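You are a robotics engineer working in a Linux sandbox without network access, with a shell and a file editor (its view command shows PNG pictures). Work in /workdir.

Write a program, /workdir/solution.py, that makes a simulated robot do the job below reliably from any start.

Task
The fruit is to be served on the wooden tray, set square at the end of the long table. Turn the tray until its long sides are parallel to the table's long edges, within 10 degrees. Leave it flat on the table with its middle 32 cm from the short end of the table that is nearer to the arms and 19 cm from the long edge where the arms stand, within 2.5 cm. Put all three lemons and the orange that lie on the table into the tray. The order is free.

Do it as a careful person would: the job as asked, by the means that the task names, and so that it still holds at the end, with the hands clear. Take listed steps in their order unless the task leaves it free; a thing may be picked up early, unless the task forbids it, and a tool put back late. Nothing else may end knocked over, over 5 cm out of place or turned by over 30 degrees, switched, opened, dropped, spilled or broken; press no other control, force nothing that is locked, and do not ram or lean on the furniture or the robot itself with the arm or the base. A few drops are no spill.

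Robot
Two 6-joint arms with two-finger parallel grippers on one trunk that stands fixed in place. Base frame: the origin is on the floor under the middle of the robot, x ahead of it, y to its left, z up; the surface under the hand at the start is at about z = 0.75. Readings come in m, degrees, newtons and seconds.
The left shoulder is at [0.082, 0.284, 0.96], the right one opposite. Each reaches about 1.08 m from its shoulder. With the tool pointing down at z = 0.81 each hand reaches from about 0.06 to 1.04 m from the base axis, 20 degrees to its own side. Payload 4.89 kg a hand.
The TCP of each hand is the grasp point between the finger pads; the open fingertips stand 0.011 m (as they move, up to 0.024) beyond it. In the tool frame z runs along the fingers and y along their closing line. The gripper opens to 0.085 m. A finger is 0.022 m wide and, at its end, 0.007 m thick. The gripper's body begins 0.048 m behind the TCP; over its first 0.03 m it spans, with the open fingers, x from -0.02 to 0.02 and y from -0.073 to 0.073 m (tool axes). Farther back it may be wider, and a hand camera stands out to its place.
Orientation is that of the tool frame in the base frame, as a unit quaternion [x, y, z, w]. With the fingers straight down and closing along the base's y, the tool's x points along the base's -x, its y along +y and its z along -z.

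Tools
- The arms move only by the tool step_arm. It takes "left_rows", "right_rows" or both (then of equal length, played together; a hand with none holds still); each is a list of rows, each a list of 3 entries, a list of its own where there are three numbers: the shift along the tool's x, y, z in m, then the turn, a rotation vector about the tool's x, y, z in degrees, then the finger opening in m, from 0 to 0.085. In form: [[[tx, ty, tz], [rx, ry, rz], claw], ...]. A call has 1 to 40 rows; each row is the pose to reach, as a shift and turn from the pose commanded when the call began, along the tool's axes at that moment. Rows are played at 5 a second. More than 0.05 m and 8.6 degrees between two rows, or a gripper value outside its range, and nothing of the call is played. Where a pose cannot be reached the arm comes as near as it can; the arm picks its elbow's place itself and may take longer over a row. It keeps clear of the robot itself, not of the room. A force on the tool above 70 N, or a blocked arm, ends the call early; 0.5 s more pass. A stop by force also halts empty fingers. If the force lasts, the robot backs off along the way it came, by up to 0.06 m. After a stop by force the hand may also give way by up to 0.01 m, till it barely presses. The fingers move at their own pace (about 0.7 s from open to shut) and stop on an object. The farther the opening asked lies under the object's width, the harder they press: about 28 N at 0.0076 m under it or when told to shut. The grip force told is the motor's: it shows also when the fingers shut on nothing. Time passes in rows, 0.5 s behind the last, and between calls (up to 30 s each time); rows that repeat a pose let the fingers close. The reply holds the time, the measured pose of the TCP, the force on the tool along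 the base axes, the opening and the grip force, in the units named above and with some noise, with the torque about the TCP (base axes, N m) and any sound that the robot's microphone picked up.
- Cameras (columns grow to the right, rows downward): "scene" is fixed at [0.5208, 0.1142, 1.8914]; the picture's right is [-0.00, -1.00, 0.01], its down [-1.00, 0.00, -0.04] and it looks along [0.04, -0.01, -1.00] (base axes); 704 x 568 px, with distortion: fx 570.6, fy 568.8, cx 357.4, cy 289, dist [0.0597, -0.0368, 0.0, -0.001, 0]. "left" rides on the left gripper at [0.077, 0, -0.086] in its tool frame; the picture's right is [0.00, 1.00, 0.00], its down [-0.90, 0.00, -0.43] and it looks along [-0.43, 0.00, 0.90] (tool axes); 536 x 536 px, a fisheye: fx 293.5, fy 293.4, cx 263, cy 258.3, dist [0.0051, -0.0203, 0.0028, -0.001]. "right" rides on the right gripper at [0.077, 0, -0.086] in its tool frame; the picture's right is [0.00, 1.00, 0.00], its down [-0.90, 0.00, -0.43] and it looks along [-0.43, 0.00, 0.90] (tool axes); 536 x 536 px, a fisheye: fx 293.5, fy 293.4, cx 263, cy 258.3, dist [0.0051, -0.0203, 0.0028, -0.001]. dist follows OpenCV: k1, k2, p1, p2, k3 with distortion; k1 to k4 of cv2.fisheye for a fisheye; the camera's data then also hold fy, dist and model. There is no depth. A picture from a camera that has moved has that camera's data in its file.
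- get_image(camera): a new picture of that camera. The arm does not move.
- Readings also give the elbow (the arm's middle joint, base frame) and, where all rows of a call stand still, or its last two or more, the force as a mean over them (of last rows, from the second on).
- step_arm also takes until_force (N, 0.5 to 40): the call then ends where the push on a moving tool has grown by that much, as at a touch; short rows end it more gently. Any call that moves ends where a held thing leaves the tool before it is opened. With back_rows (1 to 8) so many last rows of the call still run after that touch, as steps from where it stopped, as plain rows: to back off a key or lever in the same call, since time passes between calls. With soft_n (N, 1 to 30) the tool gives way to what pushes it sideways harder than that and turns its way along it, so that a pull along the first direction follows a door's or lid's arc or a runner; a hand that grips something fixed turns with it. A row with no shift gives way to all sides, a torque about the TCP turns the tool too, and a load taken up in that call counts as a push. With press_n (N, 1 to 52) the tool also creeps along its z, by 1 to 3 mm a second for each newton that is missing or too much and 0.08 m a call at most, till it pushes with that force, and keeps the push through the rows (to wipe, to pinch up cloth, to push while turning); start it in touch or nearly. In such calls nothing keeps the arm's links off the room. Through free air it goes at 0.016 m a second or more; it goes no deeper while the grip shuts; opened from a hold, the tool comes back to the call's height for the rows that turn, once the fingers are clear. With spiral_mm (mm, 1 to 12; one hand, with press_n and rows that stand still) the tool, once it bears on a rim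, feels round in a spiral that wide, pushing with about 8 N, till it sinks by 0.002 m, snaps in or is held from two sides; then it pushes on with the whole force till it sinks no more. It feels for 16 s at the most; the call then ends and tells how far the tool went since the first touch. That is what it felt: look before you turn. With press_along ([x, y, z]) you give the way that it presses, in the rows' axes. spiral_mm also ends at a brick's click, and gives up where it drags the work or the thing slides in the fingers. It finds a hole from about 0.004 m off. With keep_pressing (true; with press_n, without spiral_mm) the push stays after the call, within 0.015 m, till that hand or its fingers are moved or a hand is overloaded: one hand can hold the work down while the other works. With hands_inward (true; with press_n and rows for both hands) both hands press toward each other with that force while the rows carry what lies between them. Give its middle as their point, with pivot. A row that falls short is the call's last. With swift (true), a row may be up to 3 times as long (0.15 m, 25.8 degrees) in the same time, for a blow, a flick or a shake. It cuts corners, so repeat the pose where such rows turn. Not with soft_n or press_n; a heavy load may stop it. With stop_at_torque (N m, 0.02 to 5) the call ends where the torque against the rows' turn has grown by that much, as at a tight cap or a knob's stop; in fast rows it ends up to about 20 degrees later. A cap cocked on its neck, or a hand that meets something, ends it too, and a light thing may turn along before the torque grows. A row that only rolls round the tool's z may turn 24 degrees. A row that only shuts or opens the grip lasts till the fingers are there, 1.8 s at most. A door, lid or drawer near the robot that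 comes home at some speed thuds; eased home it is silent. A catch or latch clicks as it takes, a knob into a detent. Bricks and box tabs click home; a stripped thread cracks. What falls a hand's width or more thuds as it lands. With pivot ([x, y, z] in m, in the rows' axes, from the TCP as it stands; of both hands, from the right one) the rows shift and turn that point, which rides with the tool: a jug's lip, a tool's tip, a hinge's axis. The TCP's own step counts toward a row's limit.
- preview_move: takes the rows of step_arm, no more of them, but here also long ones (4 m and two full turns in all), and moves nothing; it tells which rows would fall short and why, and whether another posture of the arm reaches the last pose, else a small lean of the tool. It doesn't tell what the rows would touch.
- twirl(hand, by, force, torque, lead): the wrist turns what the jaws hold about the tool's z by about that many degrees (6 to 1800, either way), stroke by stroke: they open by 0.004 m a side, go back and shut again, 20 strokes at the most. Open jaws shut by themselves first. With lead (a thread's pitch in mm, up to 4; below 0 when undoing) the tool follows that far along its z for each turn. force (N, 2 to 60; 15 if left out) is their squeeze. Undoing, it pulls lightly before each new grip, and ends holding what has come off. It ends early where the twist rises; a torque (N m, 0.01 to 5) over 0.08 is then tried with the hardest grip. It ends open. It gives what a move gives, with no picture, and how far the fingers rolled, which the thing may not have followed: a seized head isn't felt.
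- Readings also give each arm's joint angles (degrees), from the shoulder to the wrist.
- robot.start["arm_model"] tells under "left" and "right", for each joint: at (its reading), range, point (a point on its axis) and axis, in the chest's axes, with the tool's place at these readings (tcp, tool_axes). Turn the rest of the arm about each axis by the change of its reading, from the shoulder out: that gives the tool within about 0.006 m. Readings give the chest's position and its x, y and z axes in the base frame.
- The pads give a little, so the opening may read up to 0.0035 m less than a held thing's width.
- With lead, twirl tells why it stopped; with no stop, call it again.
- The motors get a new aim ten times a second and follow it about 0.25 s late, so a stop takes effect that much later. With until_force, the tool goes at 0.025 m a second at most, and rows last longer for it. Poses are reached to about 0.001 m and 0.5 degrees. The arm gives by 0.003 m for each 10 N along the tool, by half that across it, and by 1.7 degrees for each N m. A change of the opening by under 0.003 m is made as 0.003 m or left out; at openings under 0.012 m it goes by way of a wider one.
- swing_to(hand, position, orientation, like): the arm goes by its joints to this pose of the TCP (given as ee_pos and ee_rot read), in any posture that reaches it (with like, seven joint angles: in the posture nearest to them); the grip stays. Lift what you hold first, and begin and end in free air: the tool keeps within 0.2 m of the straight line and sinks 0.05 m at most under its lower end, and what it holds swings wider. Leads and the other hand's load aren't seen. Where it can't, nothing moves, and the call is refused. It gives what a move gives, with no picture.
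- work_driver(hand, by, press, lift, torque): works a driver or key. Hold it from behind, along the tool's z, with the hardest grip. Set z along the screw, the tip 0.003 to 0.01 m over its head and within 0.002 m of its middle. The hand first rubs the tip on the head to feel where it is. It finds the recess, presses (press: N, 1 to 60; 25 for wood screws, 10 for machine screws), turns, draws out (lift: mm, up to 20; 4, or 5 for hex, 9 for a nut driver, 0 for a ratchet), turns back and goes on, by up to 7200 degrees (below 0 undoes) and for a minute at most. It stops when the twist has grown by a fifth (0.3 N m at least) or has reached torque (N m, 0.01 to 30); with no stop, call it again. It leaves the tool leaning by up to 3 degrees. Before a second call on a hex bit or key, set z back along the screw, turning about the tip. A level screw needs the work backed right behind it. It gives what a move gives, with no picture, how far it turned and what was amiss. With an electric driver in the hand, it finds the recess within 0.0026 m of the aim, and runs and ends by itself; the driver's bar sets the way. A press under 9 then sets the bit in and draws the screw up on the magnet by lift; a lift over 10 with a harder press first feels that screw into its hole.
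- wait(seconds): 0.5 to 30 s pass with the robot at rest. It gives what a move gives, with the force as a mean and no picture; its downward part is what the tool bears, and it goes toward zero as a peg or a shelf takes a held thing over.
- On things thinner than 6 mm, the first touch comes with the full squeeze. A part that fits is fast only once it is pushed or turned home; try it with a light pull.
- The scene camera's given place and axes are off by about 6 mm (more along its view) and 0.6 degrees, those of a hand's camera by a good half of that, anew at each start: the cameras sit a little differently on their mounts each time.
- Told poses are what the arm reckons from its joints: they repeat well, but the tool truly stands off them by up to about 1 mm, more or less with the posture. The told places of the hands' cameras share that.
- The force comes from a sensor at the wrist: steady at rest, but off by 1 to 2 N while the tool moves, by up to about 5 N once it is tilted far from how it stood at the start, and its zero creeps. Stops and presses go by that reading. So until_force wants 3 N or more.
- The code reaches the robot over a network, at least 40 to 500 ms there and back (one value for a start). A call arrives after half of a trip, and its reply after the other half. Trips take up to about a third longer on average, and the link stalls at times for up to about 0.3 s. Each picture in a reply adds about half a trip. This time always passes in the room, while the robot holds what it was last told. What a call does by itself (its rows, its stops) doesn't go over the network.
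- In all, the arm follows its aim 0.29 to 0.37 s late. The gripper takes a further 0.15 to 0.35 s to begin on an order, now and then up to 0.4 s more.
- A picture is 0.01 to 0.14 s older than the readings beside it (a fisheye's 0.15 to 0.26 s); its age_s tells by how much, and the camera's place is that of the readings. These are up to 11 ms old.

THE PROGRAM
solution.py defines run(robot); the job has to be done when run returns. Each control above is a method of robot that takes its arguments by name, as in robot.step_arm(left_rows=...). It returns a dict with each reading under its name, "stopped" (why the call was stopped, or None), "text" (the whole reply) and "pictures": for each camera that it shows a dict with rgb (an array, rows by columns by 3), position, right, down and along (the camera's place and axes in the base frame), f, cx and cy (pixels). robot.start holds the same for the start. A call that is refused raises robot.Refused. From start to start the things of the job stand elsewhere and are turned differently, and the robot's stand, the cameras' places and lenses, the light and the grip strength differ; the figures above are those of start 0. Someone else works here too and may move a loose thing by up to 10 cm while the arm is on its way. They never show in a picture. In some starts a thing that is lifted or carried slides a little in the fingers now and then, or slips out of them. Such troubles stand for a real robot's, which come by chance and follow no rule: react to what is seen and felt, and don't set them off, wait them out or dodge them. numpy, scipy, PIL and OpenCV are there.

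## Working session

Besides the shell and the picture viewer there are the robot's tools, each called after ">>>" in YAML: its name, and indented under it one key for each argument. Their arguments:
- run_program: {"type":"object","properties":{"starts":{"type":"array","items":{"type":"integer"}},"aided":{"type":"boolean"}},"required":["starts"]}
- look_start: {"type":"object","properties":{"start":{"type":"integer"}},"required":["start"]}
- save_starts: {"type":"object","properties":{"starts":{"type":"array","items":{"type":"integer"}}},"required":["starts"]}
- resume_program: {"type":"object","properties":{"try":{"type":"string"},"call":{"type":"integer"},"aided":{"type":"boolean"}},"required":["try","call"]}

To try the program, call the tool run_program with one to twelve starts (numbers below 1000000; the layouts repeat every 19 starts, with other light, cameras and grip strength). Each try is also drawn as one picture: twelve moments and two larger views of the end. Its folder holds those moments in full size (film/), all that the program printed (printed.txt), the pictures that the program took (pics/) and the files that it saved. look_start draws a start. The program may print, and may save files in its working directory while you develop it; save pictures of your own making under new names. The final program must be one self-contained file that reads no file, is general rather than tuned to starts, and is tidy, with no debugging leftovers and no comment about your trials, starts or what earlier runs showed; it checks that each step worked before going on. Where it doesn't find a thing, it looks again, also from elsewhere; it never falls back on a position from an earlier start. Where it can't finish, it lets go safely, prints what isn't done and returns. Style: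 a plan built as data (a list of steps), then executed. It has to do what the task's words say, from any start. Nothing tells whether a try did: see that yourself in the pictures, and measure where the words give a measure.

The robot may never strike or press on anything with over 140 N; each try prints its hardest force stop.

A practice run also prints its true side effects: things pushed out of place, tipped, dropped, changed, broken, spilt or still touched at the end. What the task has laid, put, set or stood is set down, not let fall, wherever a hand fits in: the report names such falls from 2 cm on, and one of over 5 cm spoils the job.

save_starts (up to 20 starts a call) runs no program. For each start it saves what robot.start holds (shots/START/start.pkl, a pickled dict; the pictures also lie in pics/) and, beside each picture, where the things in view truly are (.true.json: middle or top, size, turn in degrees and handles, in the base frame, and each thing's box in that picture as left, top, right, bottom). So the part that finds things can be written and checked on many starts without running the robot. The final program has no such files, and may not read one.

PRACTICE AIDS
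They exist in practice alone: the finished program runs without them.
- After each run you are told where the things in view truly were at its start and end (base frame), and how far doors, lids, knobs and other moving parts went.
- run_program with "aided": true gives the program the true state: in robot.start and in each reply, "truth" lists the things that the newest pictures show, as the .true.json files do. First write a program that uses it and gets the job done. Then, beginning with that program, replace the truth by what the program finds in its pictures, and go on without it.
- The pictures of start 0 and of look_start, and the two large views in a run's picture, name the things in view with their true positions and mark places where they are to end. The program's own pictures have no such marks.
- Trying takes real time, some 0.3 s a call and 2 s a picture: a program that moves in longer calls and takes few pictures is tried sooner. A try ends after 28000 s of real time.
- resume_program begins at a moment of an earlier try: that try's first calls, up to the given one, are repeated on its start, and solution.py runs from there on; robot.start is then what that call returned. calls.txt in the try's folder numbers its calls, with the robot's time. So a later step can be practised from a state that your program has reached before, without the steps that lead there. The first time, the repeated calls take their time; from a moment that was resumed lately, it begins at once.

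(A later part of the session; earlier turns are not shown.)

>>> run_program:
  starts: [51,52,53,54,55,56,57,58]

```text
start 51: the program ran to its end; ended at 294 s after 129 calls; force stops 0; side effects: none; picture: runs/013_start51/film.png
truly, at the start (base frame, m): wooden tray middle [0.786, 0.31, 0.783], turned -107.0 degrees; table end top [0.74, 0.15, 0.75], turned -90.0 degrees; lemon middle [0.866, -0.266, 0.775], turned -50.0 degrees; tray top [0.786, 0.31, 0.761], turned -107.0 degrees; lemon middle [0.767, -0.148, 0.776], turned 110.0 degrees; lemon middle [0.677, -0.11, 0.778], turned 105.0 degrees; orange middle [0.947, -0.139, 0.784], turned -123.0 degrees
truly, at the end (base frame, m): wooden tray middle [0.77, 0.223, 0.781], turned -94.0 degrees; table end top [0.74, 0.15, 0.75], turned -90.0 degrees; lemon middle [0.796, 0.083, 0.784], turned -26.0 degrees; tray top [0.77, 0.223, 0.759], turned -94.0 degrees; lemon middle [0.705, 0.153, 0.785], turned 120.0 degrees; lemon middle [0.712, 0.304, 0.787], turned 119.0 degrees; orange middle [0.826, 0.174, 0.793], turned -118.0 degrees
truly, parts that move: easel back leg turns from 0 (shut) to 26 (open) degrees: 14.5 at the start, 14.5 to 26 on the way, 14.5 at the end; wing nut turns from -180 (shut) to 0 (open) degrees: -0 at the start, -0 to -0 on the way, -0 at the end; easel back leg turns from 0 (shut) to 26 (open) degrees: 14.5 at the start, 14.5 to 14.5 on the way, 14.5 at the end; easel back leg turns from 0 (shut) to 26 (open) degrees: 26 at the start, 26 to 26 on the way, 26 at the end
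The tray is set and the fruit is served.

start 52: the program ran to its end; ended at 347 s after 130 calls; force stops 0; side effects: none; picture: runs/013_start52/film.png
truly, at the start (base frame, m): wooden tray middle [0.737, 0.31, 0.783], turned -107.0 degrees; table end top [0.69, 0.15, 0.75], turned -90.0 degrees; lemon middle [0.816, -0.266, 0.775], turned -50.0 degrees; tray top [0.737, 0.31, 0.761], turned -107.0 degrees; lemon middle [0.672, -0.094, 0.776], turned 126.0 degrees; lemon middle [0.62, -0.284, 0.778], turned -90.0 degrees; orange middle [0.897, -0.139, 0.784], turned -123.0 degrees; sketched canvas middle [0.781, -0.517, 0.891], turned -94.0 degrees; table easel middle [0.774, -0.512, 0.855], turned -94.0 degrees; tied ruscus bunch middle [0.942, -0.246, 1.038], turned -90.0 degrees; easel back leg middle [0.816, -0.515, 0.85], turned to 26.0 degrees (shut 0.0, open 26.0); glass vase middle [0.911, -0.263, 0.842], turned -90.0 degrees; linen placemat middle [0.725, -0.552, 0.751], its own corners [[0.611, -0.393, 0.751], [0.613, -0.713, 0.751], [0.839, -0.711, 0.751], [0.837, -0.391, 0.751]], 100% lying open; half burnt candle middle [0.935, -0.572, 0.892], turned -70.0 degrees
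truly, at the end (base frame, m): wooden tray middle [0.721, 0.225, 0.781], turned -94.0 degrees; table end top [0.69, 0.15, 0.75], turned -90.0 degrees; lemon middle [0.776, 0.083, 0.784], turned -44.0 degrees; tray top [0.721, 0.225, 0.759], turned -94.0 degrees; lemon middle [0.667, 0.306, 0.785], turned 115.0 degrees; lemon middle [0.719, 0.176, 0.787], turned -110.0 degrees; orange middle [0.783, 0.299, 0.793], turned -128.0 degrees; sketched canvas middle [0.781, -0.517, 0.891], turned -94.0 degrees; table easel middle [0.774, -0.512, 0.855], turned -94.0 degrees; paper slip middle [0.642, -0.672, 0.755], its own corners [[0.636, -0.652, 0.756], [0.636, -0.691, 0.755], [0.649, -0.691, 0.755], [0.649, -0.652, 0.756]], 100% lying open; flat paint brush middle [0.666, -0.682, 0.76], turned 97.0 degrees; ball pen middle [0.655, -0.68, 0.76], turned -82.0 degrees; glass palette middle [0.671, -0.666, 0.753], turned -88.0 degrees; linen placemat middle [0.725, -0.552, 0.751], its own corners [[0.611, -0.393, 0.751], [0.613, -0.713, 0.751], [0.839, -0.711, 0.751], [0.837, -0.391, 0.751]], 100% lying open
truly, parts that move: easel back leg turns from 0 (shut) to 26 (open) degrees: 26 at the start, 14.5 to 26 on the way, 14.5 at the end; wing nut turns from -180 (shut) to 0 (open) degrees: -0 at the start, -0 to -0 on the way, -0 at the end; easel back leg turns from 0 (shut) to 26 (open) degrees: 14.5 at the start, 14.5 to 14.5 on the way, 14.5 at the end; easel back leg turns from 0 (shut) to 26 (open) degrees: 26 at the start, 26 to 26 on the way, 26 at the end
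The tray is set and the fruit is served.

start 53: the program ran to its end; ended at 312 s after 129 calls; force stops 0; side effects: none; picture: runs/013_start53/film.png
truly, at the start (base frame, m): wooden tray middle [0.737, 0.31, 0.783], turned -107.0 degrees; table end top [0.69, 0.15, 0.75], turned -90.0 degrees; lemon middle [0.816, -0.266, 0.775], turned -50.0 degrees; tray top [0.737, 0.31, 0.761], turned -107.0 degrees; lemon middle [0.636, -0.123, 0.776], turned 103.0 degrees; lemon middle [0.62, -0.284, 0.778], turned -90.0 degrees; orange middle [0.897, -0.139, 0.784], turned -123.0 degrees; tied ruscus bunch middle [0.942, -0.246, 1.038], turned -90.0 degrees; sketched canvas middle [0.781, -0.517, 0.891], turned -94.0 degrees; glass vase middle [0.911, -0.263, 0.842], turned -90.0 degrees; table easel middle [0.774, -0.512, 0.855], turned -94.0 degrees; easel back leg middle [0.816, -0.515, 0.85], turned to 26.0 degrees (shut 0.0, open 26.0); linen placemat middle [0.725, -0.552, 0.751], its own corners [[0.611, -0.393, 0.751], [0.613, -0.713, 0.751], [0.839, -0.711, 0.751], [0.837, -0.391, 0.751]], 100% lying open; half burnt candle middle [0.935, -0.572, 0.892], turned -70.0 degrees; half burnt candle middle [0.925, 0.043, 0.803], turned -70.0 degrees
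truly, at the end (base frame, m): wooden tray middle [0.721, 0.226, 0.781], turned -94.0 degrees; table end top [0.69, 0.15, 0.75], turned -90.0 degrees; lemon middle [0.774, 0.082, 0.784], turned -44.0 degrees; tray top [0.721, 0.226, 0.759], turned -94.0 degrees; lemon middle [0.664, 0.308, 0.785], turned 118.0 degrees; lemon middle [0.719, 0.176, 0.787], turned -65.0 degrees; orange middle [0.787, 0.328, 0.793], turned -113.0 degrees; sketched canvas middle [0.781, -0.517, 0.891], turned -94.0 degrees; table easel middle [0.774, -0.512, 0.855], turned -94.0 degrees; paper slip middle [0.642, -0.672, 0.755], its own corners [[0.636, -0.652, 0.756], [0.636, -0.691, 0.755], [0.649, -0.691, 0.755], [0.649, -0.652, 0.756]], 100% lying open; flat paint brush middle [0.666, -0.682, 0.76], turned 97.0 degrees; ball pen middle [0.655, -0.68, 0.76], turned -82.0 degrees; glass palette middle [0.671, -0.666, 0.753], turned -88.0 degrees
truly, parts that move: easel back leg turns from 0 (shut) to 26 (open) degrees: 26 at the start, 14.5 to 26 on the way, 14.5 at the end; wing nut turns from -180 (shut) to 0 (open) degrees: -0 at the start, -0 to -0 on the way, -0 at the end; easel back leg turns from 0 (shut) to 26 (open) degrees: 26 at the start, 26 to 26 on the way, 26 at the end; easel back leg turns from 0 (shut) to 26 (open) degrees: 14.5 at the start, 14.5 to 14.5 on the way, 14.5 at the end
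The tray is set and the fruit is served.

start 54: the program ran to its end; ended at 300 s after 128 calls; force stops 0; side effects: none; picture: runs/013_start54/film.png
truly, at the start (base frame, m): wooden tray middle [0.787, 0.36, 0.783], turned -107.0 degrees; table end top [0.74, 0.2, 0.75], turned -90.0 degrees; lemon middle [0.866, -0.216, 0.775], turned -50.0 degrees; tray top [0.787, 0.36, 0.761], turned -107.0 degrees; lemon middle [0.727, -0.064, 0.776], turned -115.0 degrees; lemon middle [0.67, -0.234, 0.778], turned -90.0 degrees; orange middle [0.947, -0.089, 0.784], turned -123.0 degrees; sketched canvas middle [0.831, -0.467, 0.891], turned -94.0 degrees; table easel middle [0.824, -0.462, 0.855], turned -94.0 degrees; tied ruscus bunch middle [0.992, -0.196, 1.038], turned -90.0 degrees; easel back leg middle [0.866, -0.465, 0.85], turned to 26.0 degrees (shut 0.0, open 26.0); glass vase middle [0.961, -0.213, 0.842], turned -90.0 degrees; linen placemat middle [0.775, -0.502, 0.751], its own corners [[0.661, -0.343, 0.751], [0.663, -0.663, 0.751], [0.889, -0.661, 0.751], [0.887, -0.341, 0.751]], 100% lying open; half burnt candle middle [0.985, -0.522, 0.892], turned -70.0 degrees
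truly, at the end (base frame, m): wooden tray middle [0.772, 0.274, 0.781], turned -94.0 degrees; table end top [0.74, 0.2, 0.75], turned -90.0 degrees; lemon middle [0.767, 0.169, 0.784], turned -70.0 degrees; tray top [0.772, 0.274, 0.759], turned -94.0 degrees; lemon middle [0.715, 0.35, 0.785], turned -115.0 degrees; lemon middle [0.833, 0.283, 0.787], turned -100.0 degrees; orange middle [0.84, 0.408, 0.793], turned -98.0 degrees; paper slip middle [0.692, -0.622, 0.755], its own corners [[0.686, -0.602, 0.756], [0.686, -0.641, 0.755], [0.699, -0.641, 0.755], [0.699, -0.602, 0.756]], 100% lying open
truly, parts that move: easel back leg turns from 0 (shut) to 26 (open) degrees: 26 at the start, 14.5 to 26 on the way, 14.5 at the end; wing nut turns from -180 (shut) to 0 (open) degrees: -0 at the start, -0 to -0 on the way, -0 at the end; easel back leg turns from 0 (shut) to 26 (open) degrees: 14.5 at the start, 14.5 to 14.5 on the way, 14.5 at the end; easel back leg turns from 0 (shut) to 26 (open) degrees: 26 at the start, 26 to 26 on the way, 26 at the end
The tray is set and the fruit is served.

start 55: the program ran to its end; ended at 298 s after 129 calls; force stops 0; side effects: none; picture: runs/013_start55/film.png
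truly, at the start (base frame, m): wooden tray middle [0.687, 0.31, 0.783], turned -107.0 degrees; table end top [0.64, 0.15, 0.75], turned -90.0 degrees; lemon middle [0.766, -0.266, 0.775], turned -50.0 degrees; tray top [0.687, 0.31, 0.761], turned -107.0 degrees; lemon middle [0.658, -0.084, 0.776], turned 103.0 degrees; lemon middle [0.57, -0.284, 0.778], turned -90.0 degrees; orange middle [0.847, -0.139, 0.784], turned -123.0 degrees; tied ruscus bunch middle [0.892, -0.246, 1.038], turned -90.0 degrees; sketched canvas middle [0.731, -0.517, 0.891], turned -94.0 degrees; glass vase middle [0.861, -0.263, 0.842], turned -90.0 degrees; table easel middle [0.724, -0.512, 0.855], turned -94.0 degrees; easel back leg middle [0.766, -0.515, 0.85], turned to 26.0 degrees (shut 0.0, open 26.0); linen placemat middle [0.675, -0.552, 0.751], its own corners [[0.561, -0.393, 0.751], [0.563, -0.713, 0.751], [0.789, -0.711, 0.751], [0.787, -0.391, 0.751]], 100% lying open; half burnt candle middle [0.885, -0.572, 0.892], turned -70.0 degrees; half burnt candle middle [0.875, 0.043, 0.803], turned -70.0 degrees; glass candle holder middle [0.885, -0.572, 0.81], turned -90.0 degrees
truly, at the end (base frame, m): wooden tray middle [0.67, 0.225, 0.781], turned -94.0 degrees; table end top [0.64, 0.15, 0.75], turned -90.0 degrees; lemon middle [0.737, 0.293, 0.784], turned -68.0 degrees; tray top [0.67, 0.225, 0.759], turned -94.0 degrees; lemon middle [0.616, 0.306, 0.785], turned 118.0 degrees; lemon middle [0.669, 0.176, 0.787], turned -65.0 degrees; orange middle [0.719, 0.087, 0.793], turned -118.0 degrees; sketched canvas middle [0.731, -0.517, 0.891], turned -94.0 degrees; table easel middle [0.724, -0.512, 0.855], turned -94.0 degrees; paper slip middle [0.592, -0.672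, 0.755], its own corners [[0.586, -0.652, 0.756], [0.586, -0.691, 0.755], [0.599, -0.691, 0.755], [0.599, -0.652, 0.756]], 100% lying open; flat paint brush middle [0.616, -0.682, 0.76], turned 97.0 degrees; ball pen middle [0.605, -0.68, 0.76], turned -82.0 degrees; easel back leg middle [0.766, -0.515, 0.85], turned to 26.0 degrees (shut 0.0, open 26.0); glass palette middle [0.621, -0.666, 0.753], turned -88.0 degrees; linen placemat middle [0.675, -0.552, 0.751], its own corners [[0.561, -0.393, 0.751], [0.563, -0.713, 0.751], [0.789, -0.711, 0.751], [0.787, -0.391, 0.751]], 100% lying open; workshop card middle [0.669, -0.653, 0.751], its own corners [[0.578, -0.591, 0.751], [0.575, -0.711, 0.751], [0.76, -0.714, 0.751], [0.763, -0.594, 0.751]], 100% lying open
truly, parts that move: easel back leg turns from 0 (shut) to 26 (open) degrees: 26 at the start, 14.5 to 26 on the way, 26 at the end; wing nut turns from -180 (shut) to 0 (open) degrees: -0 at the start, -0 to -0 on the way, -0 at the end; easel back leg turns from 0 (shut) to 26 (open) degrees: 14.5 at the start, 14.5 to 14.5 on the way, 14.5 at the end; easel back leg turns from 0 (shut) to 26 (open) degrees: 26 at the start, 26 to 26 on the way, 26 at the end
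The tray is set and the fruit is served.

start 56: the program ran to its end; ended at 290 s after 126 calls; force stops 0; side effects: none; picture: runs/013_start56/film.png
truly, at the start (base frame, m): wooden tray middle [0.737, 0.36, 0.783], turned -107.0 degrees; table end top [0.69, 0.2, 0.75], turned -90.0 degrees; lemon middle [0.816, -0.216, 0.775], turned -50.0 degrees; tray top [0.737, 0.36, 0.761], turned -107.0 degrees; lemon middle [0.669, -0.073, 0.776], turned 29.0 degrees; lemon middle [0.62, -0.234, 0.778], turned -90.0 degrees; orange middle [0.897, -0.089, 0.784], turned -123.0 degrees; tied ruscus bunch middle [0.942, -0.196, 1.038], turned -90.0 degrees; sketched canvas middle [0.781, -0.467, 0.891], turned -94.0 degrees; glass vase middle [0.911, -0.213, 0.842], turned -90.0 degrees; table easel middle [0.774, -0.462, 0.855], turned -94.0 degrees; easel back leg middle [0.816, -0.465, 0.85], turned to 26.0 degrees (shut 0.0, open 26.0)
truly, at the end (base frame, m): wooden tray middle [0.721, 0.274, 0.781], turned -94.0 degrees; table end top [0.69, 0.2, 0.75], turned -90.0 degrees; lemon middle [0.784, 0.281, 0.784], turned -35.0 degrees; tray top [0.721, 0.274, 0.759], turned -94.0 degrees; lemon middle [0.671, 0.354, 0.785], turned 23.0 degrees; lemon middle [0.657, 0.199, 0.787], turned -100.0 degrees; orange middle [0.771, 0.136, 0.793], turned -133.0 degrees; sketched canvas middle [0.781, -0.467, 0.891], turned -94.0 degrees; paper slip middle [0.642, -0.622, 0.755], its own corners [[0.636, -0.602, 0.756], [0.636, -0.641, 0.755], [0.649, -0.641, 0.755], [0.649, -0.602, 0.756]], 100% lying open; ball pen middle [0.655, -0.63, 0.76], turned -82.0 degrees; flat paint brush middle [0.666, -0.632, 0.76], turned 97.0 degrees; table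 easel middle [0.774, -0.462, 0.855], turned -94.0 degrees; glass palette middle [0.671, -0.616, 0.753], turned -88.0 degrees
truly, parts that move: easel back leg turns from 0 (shut) to 26 (open) degrees: 26 at the start, 14.5 to 26 on the way, 14.5 at the end; wing nut turns from -180 (shut) to 0 (open) degrees: -0 at the start, -0 to -0 on the way, -0 at the end; easel back leg turns from 0 (shut) to 26 (open) degrees: 14.5 at the start, 14.5 to 14.5 on the way, 14.5 at the end; easel back leg turns from 0 (shut) to 26 (open) degrees: 26 at the start, 26 to 26 on the way, 26 at the end
The tray is set and the fruit is served.

start 57: the program ran to its end; ended at 286 s after 126 calls; force stops 0; side effects: none; picture: runs/013_start57/film.png
truly, at the start (base frame, m): wooden tray middle [0.737, 0.36, 0.783], turned -107.0 degrees; table end top [0.69, 0.2, 0.75], turned -90.0 degrees; lemon middle [0.816, -0.216, 0.775], turned -50.0 degrees; tray top [0.737, 0.36, 0.761], turned -107.0 degrees; lemon middle [0.652, -0.036, 0.776], turned 176.0 degrees; lemon middle [0.62, -0.234, 0.778], turned -90.0 degrees; orange middle [0.897, -0.089, 0.784], turned -123.0 degrees; tied ruscus bunch middle [0.942, -0.196, 1.038], turned -90.0 degrees; sketched canvas middle [0.781, -0.467, 0.891], turned -94.0 degrees; glass vase middle [0.911, -0.213, 0.842], turned -90.0 degrees; table easel middle [0.774, -0.462, 0.855], turned -94.0 degrees; easel back leg middle [0.816, -0.465, 0.85], turned to 26.0 degrees (shut 0.0, open 26.0); linen placemat middle [0.725, -0.502, 0.751], its own corners [[0.611, -0.343, 0.751], [0.613, -0.663, 0.751], [0.839, -0.661, 0.751], [0.837, -0.341, 0.751]], 100% lying open
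truly, at the end (base frame, m): wooden tray middle [0.72, 0.275, 0.781], turned -94.0 degrees; table end top [0.69, 0.2, 0.75], turned -90.0 degrees; lemon middle [0.777, 0.167, 0.784], turned -9.0 degrees; tray top [0.72, 0.275, 0.759], turned -94.0 degrees; lemon middle [0.66, 0.353, 0.785], turned -179.0 degrees; lemon middle [0.655, 0.204, 0.787], turned -100.0 degrees; orange middle [0.782, 0.32, 0.793], turned -137.0 degrees; sketched canvas middle [0.781, -0.467, 0.891], turned -94.0 degrees; paper slip middle [0.642, -0.622, 0.755], its own corners [[0.636, -0.602, 0.756], [0.636, -0.641, 0.755], [0.649, -0.641, 0.755], [0.649, -0.602, 0.756]], 100% lying open; ball pen middle [0.655, -0.63, 0.76], turned -82.0 degrees; flat paint brush middle [0.666, -0.632, 0.76], turned 97.0 degrees; table easel middle [0.774, -0.462, 0.855], turned -94.0 degrees; glass palette middle [0.671, -0.616, 0.753], turned -88.0 degrees; linen placemat middle [0.725, -0.502, 0.751], its own corners [[0.611, -0.343, 0.751], [0.613, -0.663, 0.751], [0.839, -0.661, 0.751], [0.837, -0.341, 0.751]], 100% lying open
truly, parts that move: easel back leg turns from 0 (shut) to 26 (open) degrees: 26 at the start, 14.5 to 26 on the way, 14.5 at the end; wing nut turns from -180 (shut) to 0 (open) degrees: -0 at the start, -0 to -0 on the way, -0 at the end; easel back leg turns from 0 (shut) to 26 (open) degrees: 14.5 at the start, 14.5 to 14.5 on the way, 14.5 at the end; easel back leg turns from 0 (shut) to 26 (open) degrees: 26 at the start, 26 to 26 on the way, 26 at the end
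The tray is set and the fruit is served.

start 58: the program ran to its end; ended at 334 s after 131 calls; force stops 0; side effects: none; picture: runs/013_start58/film.png
truly, at the start (base frame, m): wooden tray middle [0.787, 0.31, 0.783], turned -107.0 degrees; table end top [0.74, 0.15, 0.75], turned -90.0 degrees; lemon middle [0.866, -0.266, 0.775], turned -50.0 degrees; tray top [0.787, 0.31, 0.761], turned -107.0 degrees; lemon middle [0.629, -0.122, 0.776], turned -146.0 degrees; lemon middle [0.67, -0.284, 0.778], turned -90.0 degrees; orange middle [0.947, -0.139, 0.784], turned -123.0 degrees; sketched canvas middle [0.831, -0.517, 0.891], turned -94.0 degrees; table easel middle [0.824, -0.512, 0.855], turned -94.0 degrees; easel back leg middle [0.866, -0.515, 0.85], turned to 26.0 degrees (shut 0.0, open 26.0); linen placemat middle [0.775, -0.552, 0.751], its own corners [[0.661, -0.393, 0.751], [0.663, -0.713, 0.751], [0.889, -0.711, 0.751], [0.887, -0.391, 0.751]], 100% lying open; tied ruscus bunch middle [0.992, -0.246, 1.038], turned -90.0 degrees; glass vase middle [0.961, -0.263, 0.842], turned -90.0 degrees; glass palette middle [0.721, -0.666, 0.753], turned -88.0 degrees; paper slip middle [0.692, -0.672, 0.755], its own corners [[0.686, -0.652, 0.756], [0.686, -0.691, 0.755], [0.699, -0.691, 0.755], [0.699, -0.652, 0.756]], 100% lying open; workshop card middle [0.769, -0.653, 0.751], its own corners [[0.678, -0.591, 0.751], [0.675, -0.711, 0.751], [0.86, -0.714, 0.751], [0.863, -0.594, 0.751]], 100% lying open
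truly, at the end (base frame, m): wooden tray middle [0.771, 0.224, 0.781], turned -94.0 degrees; table end top [0.74, 0.15, 0.75], turned -90.0 degrees; lemon middle [0.835, 0.231, 0.785], turned -32.0 degrees; tray top [0.771, 0.224, 0.759], turned -94.0 degrees; lemon middle [0.716, 0.301, 0.785], turned -157.0 degrees; lemon middle [0.707, 0.151, 0.787], turned -110.0 degrees; orange middle [0.822, 0.112, 0.793], turned -73.0 degrees
truly, parts that move: easel back leg turns from 0 (shut) to 26 (open) degrees: 26 at the start, 14.5 to 26 on the way, 14.5 at the end; wing nut turns from -180 (shut) to 0 (open) degrees: -0 at the start, -0 to -0 on the way, -0 at the end; easel back leg turns from 0 (shut) to 26 (open) degrees: 14.5 at the start, 14.5 to 14.5 on the way, 14.5 at the end; easel back leg turns from 0 (shut) to 26 (open) degrees: 26 at the start, 26 to 26 on the way, 26 at the end
The tray is set and the fruit is served.
```

```bash
cd /workdir; ls; ls dev; cat dev/build.sh; wc -l dev/p*.py dev/q_debug.py solution.py
```

```text
__pycache__
dev
pics
runs
shots
solution.py
start0
a.png
base.py
build.sh
common.py
geo.py
lib.py
m0.png
m1.png
m2.png
m_left.png
m_right.png
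mont.py
p1_head.py
p2_see.py
p3_arm.py
p4_room.py
p5_job.py
plant.npz
q_debug.py
sumlog.py
t1.py
t10.py
t11.py
t12.py
t13.py
t14.py
t15.py
t16.py
t17.py
t18.py
t19.py
t2.py
t3.py
t4.py
t5.py
t6.py
t7.py
t8.py
t9.py
things.pkl
views.py
cd /workdir/dev
if [ "$1" = final ]; then cat p[0-9]_*.py | grep -v '# DBG$' > ../solution.py; else cat p[0-9]_*.py q_debug.py > ../solution.py; fi
python -m py_compile ../solution.py && wc -l ../solution.py
    62 dev/p1_head.py
   374 dev/p2_see.py
    97 dev/p3_arm.py
   218 dev/p4_room.py
   425 dev/p5_job.py
    38 dev/q_debug.py
  1214 solution.py
  2428 total
```

```bash
cd /workdir; cat dev/p1_head.py dev/p2_see.py
```

```text
"""Set the wooden tray square at the table's end and serve the fruit on it.

The cameras find the table's corner, the tray, the fruit and what stands in the way.
From that a plan is made as a list of steps. Each step is checked as it is done, and
after any surprise the robot looks again and plans anew.
"""
import itertools
from collections import namedtuple

import cv2
import numpy as np
from scipy import ndimage, sparse
from scipy.sparse.csgraph import dijkstra
from scipy.spatial import ConvexHull
from scipy.spatial.transform import Rotation

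# The job. Lengths are in metres, angles in radians.
TABLE_Z = 0.75
FROM_EDGE, FROM_END = 0.19, 0.32
# The cloth flares out beyond the table top. The tray is aimed so that its place is within
# the tolerance whether it is measured from the top's edges or from the cloth's hem.
HEM_ALLOWANCE = np.array([0.015, 0.018])
WANTED = {"lemon": 3, "orange": 1}

# The things. The tray's x runs across it and its y along it, as the base's do when it is square.
TRAY_HALF = np.array([0.155, 0.229])
TRAY_WALL, TRAY_FLOOR = 0.013, 0.01
SIDE_HEIGHT, END_HEIGHT, END_FLAT = 0.045, 0.065, 0.075
FRUIT_RADIUS = {"lemon": (0.021, 0.032), "orange": (0.029, 0.040)}
FRUIT_STRETCH = {"lemon": 1.33, "orange": 1.0}
VASE_RADIUS, VASE_HEIGHT = 0.061, 0.19
CLUTTER_HEIGHT, BARE_MARGIN = 0.25, 0.17

HANDS = ("left", "right")
CAMERAS = ("scene",) + HANDS
UP = np.array([0.0, 0.0, 1.0])
OPEN = 0.085


def unit(vectors):
    return vectors / np.maximum(np.linalg.norm(vectors, axis=-1, keepdims=True), 1e-12)


def to_base(frame, local):
    """Points given in a frame (x, y, yaw) that lies on the table, in the base frame."""
    c, s = np.cos(frame[2]), np.sin(frame[2])
    return np.asarray(local) @ [[c, s, 0], [-s, c, 0], [0, 0, 1]] + [frame[0], frame[1], TABLE_Z]


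def to_frame(frame, points):
    c, s = np.cos(frame[2]), np.sin(frame[2])
    return (np.asarray(points) - [frame[0], frame[1], TABLE_Z]) @ [[c, -s, 0], [s, c, 0], [0, 0, 1]]


def grid(xs, ys, zs):
    return np.stack(np.meshgrid(xs, ys, zs, indexing="ij"), -1)


def half_turns_off(angle):
    return (angle + np.pi / 2) % np.pi - np.pi / 2


# ---------------------------------------------------------------- pictures

class View:
    """One picture with its camera, its colours and the robot's own parts that block it."""

    def __init__(self, camera, picture, blockers):
        self.camera, self.picture = camera, picture
        self.fisheye = picture.get("model") == "fisheye"
        self.focal = np.array([picture["f"], picture.get("fy", picture["f"])], float)
        self.middle = np.array([picture["cx"], picture["cy"]], float)
        self.dist = np.array(picture.get("dist", np.zeros(5)), float)
        self.mount(np.zeros(6))
        self.blockers = blockers[np.linalg.norm(blockers[:, :3] - self.origin, axis=1) > blockers[:, 3] + 0.004]

        self.rgb = cv2.GaussianBlur(picture["rgb"].astype(np.float32), (0, 0), 0.8) + 4
        self.size = np.array(self.rgb.shape[1::-1])
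        some = self.rgb[::4, ::4].reshape(-1, 3)
        pale = some[(some.min(1) > 70) & (some.max(1) < 250) & (some.max(1) < 1.45 * some.min(1))]
        pale = pale[pale.sum(1) >= np.median(pale.sum(1))] if len(pale) > 50 else np.full((1, 3), 180.0)
        logs = np.log(self.rgb) - np.median(np.log(pale), 0).astype(np.float32)
        self.light = logs.mean(2)
        self.red = logs[..., 0] - logs[..., 1]
        self.yellow = logs[..., 1] - logs[..., 2]
        self.warm = self.red + self.yellow
        self.cloth = 0.1 * self.light - self.warm

    def mount(self, error):
        """Correct the told place of the camera by a shift and a turn along its own axes."""
        axes = np.array([self.picture[name] for name in ("right", "down", "along")], float)
        self.origin = np.asarray(self.picture["position"], float) + error[:3] @ axes
        self.axes = Rotation.from_rotvec(error[3:]).as_matrix() @ axes

    def _bend(self, angle):
        return angle * np.polyval(np.append(self.dist[3::-1], 1), angle ** 2)

    def project(self, points):
        """The pixels of points, and whether they lie in the picture."""
        x, y, z = np.moveaxis((points - self.origin) @ self.axes.T, -1, 0)
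        aside = np.hypot(x, y) + 1e-12
        angle = np.arctan2(aside, z)
        if self.fisheye:
            flat = np.stack([x, y], -1) * (self._bend(angle) / aside)[..., None]
        else:
            k1, k2, p1, p2, k3 = self.dist
            x, y = x / np.maximum(z, 1e-3), y / np.maximum(z, 1e-3)
            r2 = x * x + y * y
            gain = np.polyval([k3, k2, k1, 1], r2)
            flat = np.stack([x * gain + 2 * p1 * x * y + p2 * (r2 + 2 * x * x),
                             y * gain + 2 * p2 * x * y + p1 * (r2 + 2 * y * y)], -1)
        pixels = flat * self.focal + self.middle
        inside = (pixels > 2).all(-1) & (pixels < self.size - 3).all(-1)
        return pixels, inside & (angle < (1.0 if self.fisheye else 0.88))

    def rays(self, pixels):
        flat = (np.asarray(pixels, float) - self.middle) / self.focal
        if self.fisheye:
            bent = np.linalg.norm(flat, axis=1)
            angle = bent.copy()
            for _ in range(5):
                angle += bent - self._bend(angle)
            return np.column_stack([unit(flat) * np.sin(angle)[:, None], np.cos(angle)]) @ self.axes
        flat = cv2.undistortPoints(flat[:, None], np.eye(3), self.dist)[:, 0]
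        return unit(np.column_stack([flat, np.ones(len(flat))])) @ self.axes

    def open_to(self, points):
        """Whether no part of the robot stands between the camera and the points."""
        rays = points - self.origin
        far = np.linalg.norm(rays, axis=-1)
        free = np.ones(far.shape, bool)
        for *centre, radius in self.blockers:
            offset = centre - self.origin
            along = rays @ offset / far
            free &= ~((along > 0) & (along < far) & (offset @ offset - along ** 2 < radius ** 2))
        return free

    def sample(self, image, points):
        """The image's values where the points show, and whether they do show."""
        pixels, inside = self.project(points)
        return read(image, pixels), inside & self.open_to(points)

    def wood(self):
        return (self.warm > 0.3) & (self.red > 0.1) & (self.yellow < 0.25 + 1.3 * self.red)

    def leaves(self):
        return ((self.red < -0.1) & (self.yellow > 0.03) & (self.light < -0.4)) | (self.light < -1.7)

    def peel(self):
        """Lemon and orange, which are more strongly coloured than any wood."""
        least = np.minimum(0.33 + 1.6 * np.maximum(self.red, 0), np.maximum(1.02 - self.red, 0.5))
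        return (self.yellow > least) & (self.red > -0.1) & (self.light > -1.9)


def read(image, pixels):
    where = np.moveaxis(pixels[..., ::-1], -1, 0)
    if image.ndim == 3:
        return np.stack([read(image[..., k], pixels) for k in range(3)], -1)
    return ndimage.map_coordinates(image.astype(np.float32, copy=False), where, order=1, mode="nearest")


# ---------------------------------------------------------------- tray and table

TRAY_CORNERS = np.array([[sx * x, sy * TRAY_HALF[1], z] for sx in (-1, 1) for sy in (-1, 1)
                         for x, z in ((TRAY_HALF[0], 0), (TRAY_HALF[0], SIDE_HEIGHT), (END_FLAT, END_HEIGHT))])


def search_tray(views):
    """The tray's rough frame, from a rectangle matched to the wood seen from above, or None."""
    cell = 0.006
    plane = grid(np.arange(0.2, 1.3, cell), np.arange(-0.5, 1.0, cell), [TABLE_Z + SIDE_HEIGHT])[:, :, 0]
    votes, count = np.zeros(plane.shape[:2]), np.zeros(plane.shape[:2])
    for view in views:
        wood, seen = view.sample(view.wood() | view.peel(), plane)
        votes += seen * (2 * wood - 1)
        count += seen
    votes = (votes / np.maximum(count, 1)).astype(np.float32)
    span = np.arange(-55, 56) * cell
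    best, frame = 0.3, None
    for yaw in np.radians(np.arange(-90, 90, 2)):
        out = (np.abs(to_frame((0, 0, yaw), grid(span, span, [0])[:, :, 0])[..., :2]) - TRAY_HALF).max(-1)
        body, band, ring = out < 0, (out < 0) & (out > -0.03), (out >= 0) & (out < 0.03)
        shape = 0.4 * body / body.sum() + 0.3 * band / band.sum() - 0.3 * ring / ring.sum()
        score = cv2.filter2D(votes, -1, shape.astype(np.float32), borderType=cv2.BORDER_CONSTANT)
        if score.max() > max(best, 0.5):
            best = score.max()
            frame = np.append(plane[np.unravel_index(score.argmax(), score.shape)][:2], yaw)
    return frame


def search_table(views, tray):
    """The frame of the table's near left corner, or None. The cloth is a cooler white than the floor,
    in sun and shade alike, and only edges at the table's height fall together in most views."""
    cell, reach = 0.003, 3
    plane = grid(np.arange(-0.42, 0.5, cell), np.arange(-0.6, 0.5, cell), [0.0])[:, :, 0]
    points = to_base((tray[0], tray[1], 0), plane)
    steps = np.full((len(views), 2) + plane.shape[:2], np.inf)
    for view, seen_steps in zip(views, steps):
        cloth, seen = view.sample(view.cloth, points)
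        cloth = ndimage.uniform_filter(cloth, 3)
        seen = ndimage.minimum_filter(seen & (view.sample(view.warm, points)[0] < 0.45), 2 * reach + 1)
        for axis, inward in ((0, 1), (1, -1)):
            step = inward * (np.roll(cloth, -reach, axis) - np.roll(cloth, reach, axis))
            seen_steps[axis][seen] = np.clip((step[seen] - 0.03) / 0.15, 0, 1)
    count = np.isfinite(steps).sum(0)
    steps = np.where(count >= 2, np.take_along_axis(np.sort(steps, 0), (count[None] - 1) // 2, 0)[0], 0)
    best, frame = 0, None
    for yaw in np.radians(np.arange(-15, 15.1, 0.75)):
        local = to_frame((0, 0, yaw), plane)
        lines = []
        for axis, inward in ((0, 1), (1, -1)):
            bins = np.round(-inward * local[..., axis] / cell).astype(int)
            use = bins > 0.03 / cell
            strength = ndimage.uniform_filter1d(np.bincount(bins[use], steps[axis][use]) * cell, 3)
            lines.append((strength.max(), -inward * strength.argmax() * cell))
        (edge, x), (end, y) = lines
        if min(edge, end) > 0.05 and edge + end > best:
            best, frame = edge + end, np.append(to_base((tray[0], tray[1], yaw), [x, y, 0])[:2], yaw)
            global DBG; DBG=(edge,end,np.sort(strength[np.abs(np.arange(len(strength))-strength.argmax())>8])[-1])  # DBG
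    return frame


def tray_outline(view, tray):
    """Points on the tray's outline in this view, in its frame, each with a point a little further along."""
    eye = to_frame(tray, view.origin)
    flat = eye[:2] + (TRAY_CORNERS[:, :2] - eye[:2]) * (eye[2] / (eye[2] - TRAY_CORNERS[:, 2:]))
    hull = TRAY_CORNERS[ConvexHull(flat).vertices]
    points, ahead = [], []
    for a, b in zip(hull, np.roll(hull, -1, 0)):
        length = np.linalg.norm(b - a)
        if length > 0.05 and (a[1] == b[1] or (a[0] == b[0] and a[2] == b[2] < END_HEIGHT)):
            run = a + np.arange(0.012, length - 0.01, 0.01)[:, None] * (b - a) / length
            points.extend(run)
            ahead.extend(run + 0.001 * (b - a) / length)
    return np.array(points), np.array(ahead)


def table_outline(view, table):
    """The same for the table top's edges, where the camera is far enough in that no hanging cloth shows."""
    eye = to_frame(table, view.origin)
    run = np.arange(0.02, 0.8, 0.01)[:, None]
    points, ahead = np.empty((0, 3)), np.empty((0, 3))
    for depth, way, turn in ((eye[0], [0, -1, 0], 1), (-eye[1], [1, 0, 0], -1)):
        if depth > 0.16 * eye[2]:
            line = run[:55] * way if turn < 0 else run * way
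            points, ahead = np.vstack([points, line]), np.vstack([ahead, line + 0.001 * turn * np.array(way)])
    return points, ahead


def find_edges(view, points, ahead, reach, of_tray):
    """Search across an outline for the true edge: pixels, outward normals, offsets, found, visible."""
    pixels, inside = view.project(points)
    along = unit(view.project(ahead)[0] - pixels)
    normal = np.column_stack([-along[:, 1], along[:, 0]])
    offsets = np.arange(-reach - 3, reach + 3.1, 0.5)
    across = pixels[:, None] + offsets[:, None] * normal[:, None]
    warm = read(view.warm, across)
    signal = np.clip(warm, 0.1, 0.55) if of_tray else read(view.cloth, across)
    smooth = ndimage.uniform_filter1d(signal, 5, axis=1)
    drop = smooth[:, 2:-10] - smooth[:, 10:-2]
    at, rows = drop.argmax(1) + 6, np.arange(len(points))
    if of_tray:
        found = drop.max(1) > 0.15
    else:
        found = (drop.max(1) > 0.08) & (warm[rows, at - 6] < 0.2) & (warm[rows, at + 6] < 0.4)
    colours = read(view.rgb, across[rows[:, None], at[:, None] + np.arange(-6, 7)])
    contrast = colours[:, :2].mean(1) - colours[:, -2:].mean(1)
    share = np.einsum("nkc,nc->nk", colours - colours[:, -2:].mean(1, keepdims=True), contrast)
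    share = np.clip(share / ((contrast ** 2).sum(1, keepdims=True) + 1e-6), 0, 1)
    offset = offsets[at] + 0.5 * (share.sum(1) - 6.5)
    visible = inside & view.open_to(points)
    return pixels, normal, offset, found & visible, visible


class Gauge:
    """The tray's frame, the table's frame and the cameras' mounting errors, fitted together to edges."""

    TRAY, TABLE = slice(0, 3), slice(3, 6)
    MOUNT = {camera: slice(6 + 6 * k, 12 + 6 * k) for k, camera in enumerate(CAMERAS)}

    def __init__(self):
        self.state = np.zeros(24)
        self.spread = np.diag(np.repeat([0.05, 0.05, 0.005, 0.007, 0.0025, 0.004, 0.0025, 0.004], 3) ** 2)
        self.has_table = False

    @property
    def tray(self):
        return self.state[self.TRAY].copy()

    @property
    def table(self):
        return self.state[self.TABLE].copy()

    def mounted(self, view, state=None):
        view.mount((self.state if state is None else state)[self.MOUNT[view.camera]])
        return view

    def set_table(self, frame):
        self.state[self.TABLE], self.has_table = frame, True

    def _equations(self, view, part, state, reach):
        outline = tray_outline if part == self.TRAY else table_outline
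        points, ahead = outline(self.mounted(view, state), state[part])
        if not len(points):
            return np.empty((0, 24)), np.empty(0), 0
        pixels, normal, offset, found, visible = find_edges(
            view, to_base(state[part], points), to_base(state[part], ahead), reach, part == self.TRAY)
        slopes = np.zeros((len(points), 24))
        for k in np.r_[part, self.MOUNT[view.camera]]:
            nudged = state + 1e-5 * np.eye(24)[k]
            moved = self.mounted(view, nudged).project(to_base(nudged[part], points))[0]
            slopes[:, k] = ((moved - pixels) * normal).sum(1) / 1e-5
        return slopes[found], offset[found], visible.sum()

    def fit(self, views, tray):
        """Refine all from a guess of the tray's frame. Nothing is kept unless the tray's outline fits."""
        prior, spread = self.state.copy(), self.spread.copy()
        prior[self.TRAY] = tray
        spread[self.TRAY], spread[:, self.TRAY] = 0, 0
        spread[self.TRAY, self.TRAY] = np.eye(3) * 0.05 ** 2
        known, state = np.linalg.inv(spread), prior.copy()
        parts = [self.TRAY, self.TABLE] if self.has_table else [self.TRAY]
        for reach in (16, 8, 4, 3):
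            sets = [self._equations(view, part, state, reach) for part in parts for view in views]
            slopes, offsets = np.vstack([s[0] for s in sets]), np.concatenate([s[1] for s in sets])
            step = np.zeros(24)
            for scale in np.geomspace(reach, 1.0, 6):
                weights = 1 / (1 + ((offsets - slopes @ step) / scale) ** 2) ** 2 / 2.0 ** 2
                information = known + slopes.T @ (slopes * weights[:, None])
                step = np.linalg.solve(information, known @ (prior - state) + slopes.T @ (weights * offsets))
            state += step
        on_tray = sets[:len(views)]
        agree = sum((np.abs(s[1]) < 1.5).sum() for s in on_tray)
        spread = np.linalg.inv(information)
        good = agree > max(30, 0.55 * sum(s[2] for s in on_tray)) and spread[0, 0] + spread[1, 1] < 0.007 ** 2
        if good:
            self.state, self.spread = state, spread
        for view in views:
            self.mounted(view)
        return good


# ---------------------------------------------------------------- fruit

Fruit = namedtuple("Fruit", "kind centre radius heading in_tray whole distance")


def over_tray(tray, points, margin=0.0):
    return (np.abs(to_frame(tray, points)[..., :2]) < TRAY_HALF + margin).all(-1)


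def on_table(table, points):
    x, y, _ = np.moveaxis(to_frame(table, points), -1, 0)
    return (x > 0) & (x < 0.65) & (y < 0) & (y > -1.2)


def peel_mask(view, tray, table):
    """The fruit in a view. Against the bare cloth, paler peel next to the sure peel counts too."""
    mask = ndimage.binary_opening(view.peel(), np.ones((3, 3)))
    rows, columns = np.nonzero((view.warm > 0.55) & ~mask & ndimage.maximum_filter(mask, 15))
    if len(rows):
        rays = view.rays(np.column_stack([columns, rows]))
        depths = view.origin[2] - TABLE_Z - np.linspace(0, END_HEIGHT, 4)
        behind = view.origin + depths[:, None, None] * rays / np.maximum(-rays[:, 2:], 1e-3)
        mask[rows, columns] = on_table(table, behind[0]) & ~over_tray(tray, behind, 0.005).any(0)
    return mask


def round_patches(mask):
    """The pixels of each roundish patch of a mask; patches that touch are told apart."""
    labels, _ = ndimage.label(ndimage.binary_fill_holes(mask))
    for number, box in enumerate(ndimage.find_objects(labels), 1):
        patch = np.pad(labels[box] == number, 1)
        depth = ndimage.distance_transform_edt(patch)[patch]
        pixels = np.argwhere(patch)[:, ::-1] + [box[1].start - 1, box[0].start - 1]
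        cores, left = [], depth.copy()
        while left.max() > max(4, 0.62 * depth.max()):
            core = left.argmax()
            cores.append(np.linalg.norm(pixels - pixels[core], axis=1) / depth[core])
            left[cores[-1] < 1.3] = 0
        for k, distance in enumerate(cores):
            yield pixels[(np.argmin(cores, 0) == k) & (distance < 2)]


def measure_fruit(view, pixels, tray):
    """A fruit resting on the table or in the tray that would look like these pixels, or None."""
    kind = "orange" if np.percentile(view.red[pixels[:, 1], pixels[:, 0]], 70) > 0.3 else "lemon"
    rays = view.rays(pixels)
    sight = unit(rays.mean(0))
    if sight[2] > -0.25:
        return None
    level = unit(np.cross(UP, sight + [1e-6, 0, 0]))
    basis = np.array([level, np.cross(sight, level)])
    flat = (rays @ basis.T / (rays @ sight)[:, None]).astype(np.float32)
    hull = cv2.convexHull(flat * 1000)
    shape = cv2.moments(hull)
    if shape["m00"] <= 0:
        return None
    sight = unit(sight + np.array([shape["m10"], shape["m01"]]) / shape["m00"] / 1000 @ basis)
    sizes, ways = np.linalg.eigh(np.array([[shape["mu20"], shape["mu11"]], [shape["mu11"], shape["mu02"]]]))
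    short, long = np.sin(np.arctan(2 * np.sqrt(sizes / shape["m00"]) / 1000 + 0.7 / view.focal[0]))
    half = short if kind == "lemon" else (short + long) / 2
    for floor in (TRAY_FLOOR, 0):
        distance = (view.origin[2] - TABLE_Z - floor) / (half - sight[2])
        centre = view.origin + distance * sight
        if over_tray(tray, centre):
            break
    radius, (least, most) = distance * half, FRUIT_RADIUS[kind]
    if not 0.7 * least < radius < 1.1 * most or long > 2.0 * short:
        return None
    turns = np.radians(np.arange(0, 360, 5))
    circle = np.column_stack([np.cos(turns), np.sin(turns)])
    axes = circle @ basis[:, :2].T
    misfit = ((FRUIT_STRETCH[kind] ** 2 - 1) * axes[:, :, None] * axes[:, None]
              - ((long / short) ** 2 - 1) * np.outer(ways[:, 1], ways[:, 1]))
    heading = turns[(misfit ** 2).sum((1, 2)).argmin()]
    rim = centre + 1.15 * distance * long * circle @ basis
    whole = (least < radius < most and long < (1.45 if kind == "lemon" else 1.12) * short
             and len(pixels) > 0.92 * cv2.contourArea(cv2.convexHull(pixels.astype(np.int32)))
             and view.project(rim)[1].all() and view.open_to(rim).all())
    return Fruit(kind, centre, float(np.clip(radius, least, most)), heading, floor > 0, bool(whole), distance / -sight[2])


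def find_fruit(views, tray, table):
    """Every fruit on the table or in the tray, each from the view that shows it best.
    One that is partly hidden counts only while some of its kind are missing."""
    seen = [measure_fruit(view, pixels, tray) for view in views for pixels in round_patches(peel_mask(view, tray, table))]
    found = []
    for fruit in sorted(filter(None, seen), key=lambda fruit: (not fruit.whole, fruit.distance)):
        new = all(np.linalg.norm(fruit.centre - other.centre) > (0.04 if fruit.whole else 0.05) for other in found)
        missing = sum(other.kind == fruit.kind for other in found) < WANTED[fruit.kind]
        if new and (fruit.whole or missing) and (fruit.in_tray or on_table(table, fruit.centre)):
            found.append(fruit)
    return found
```

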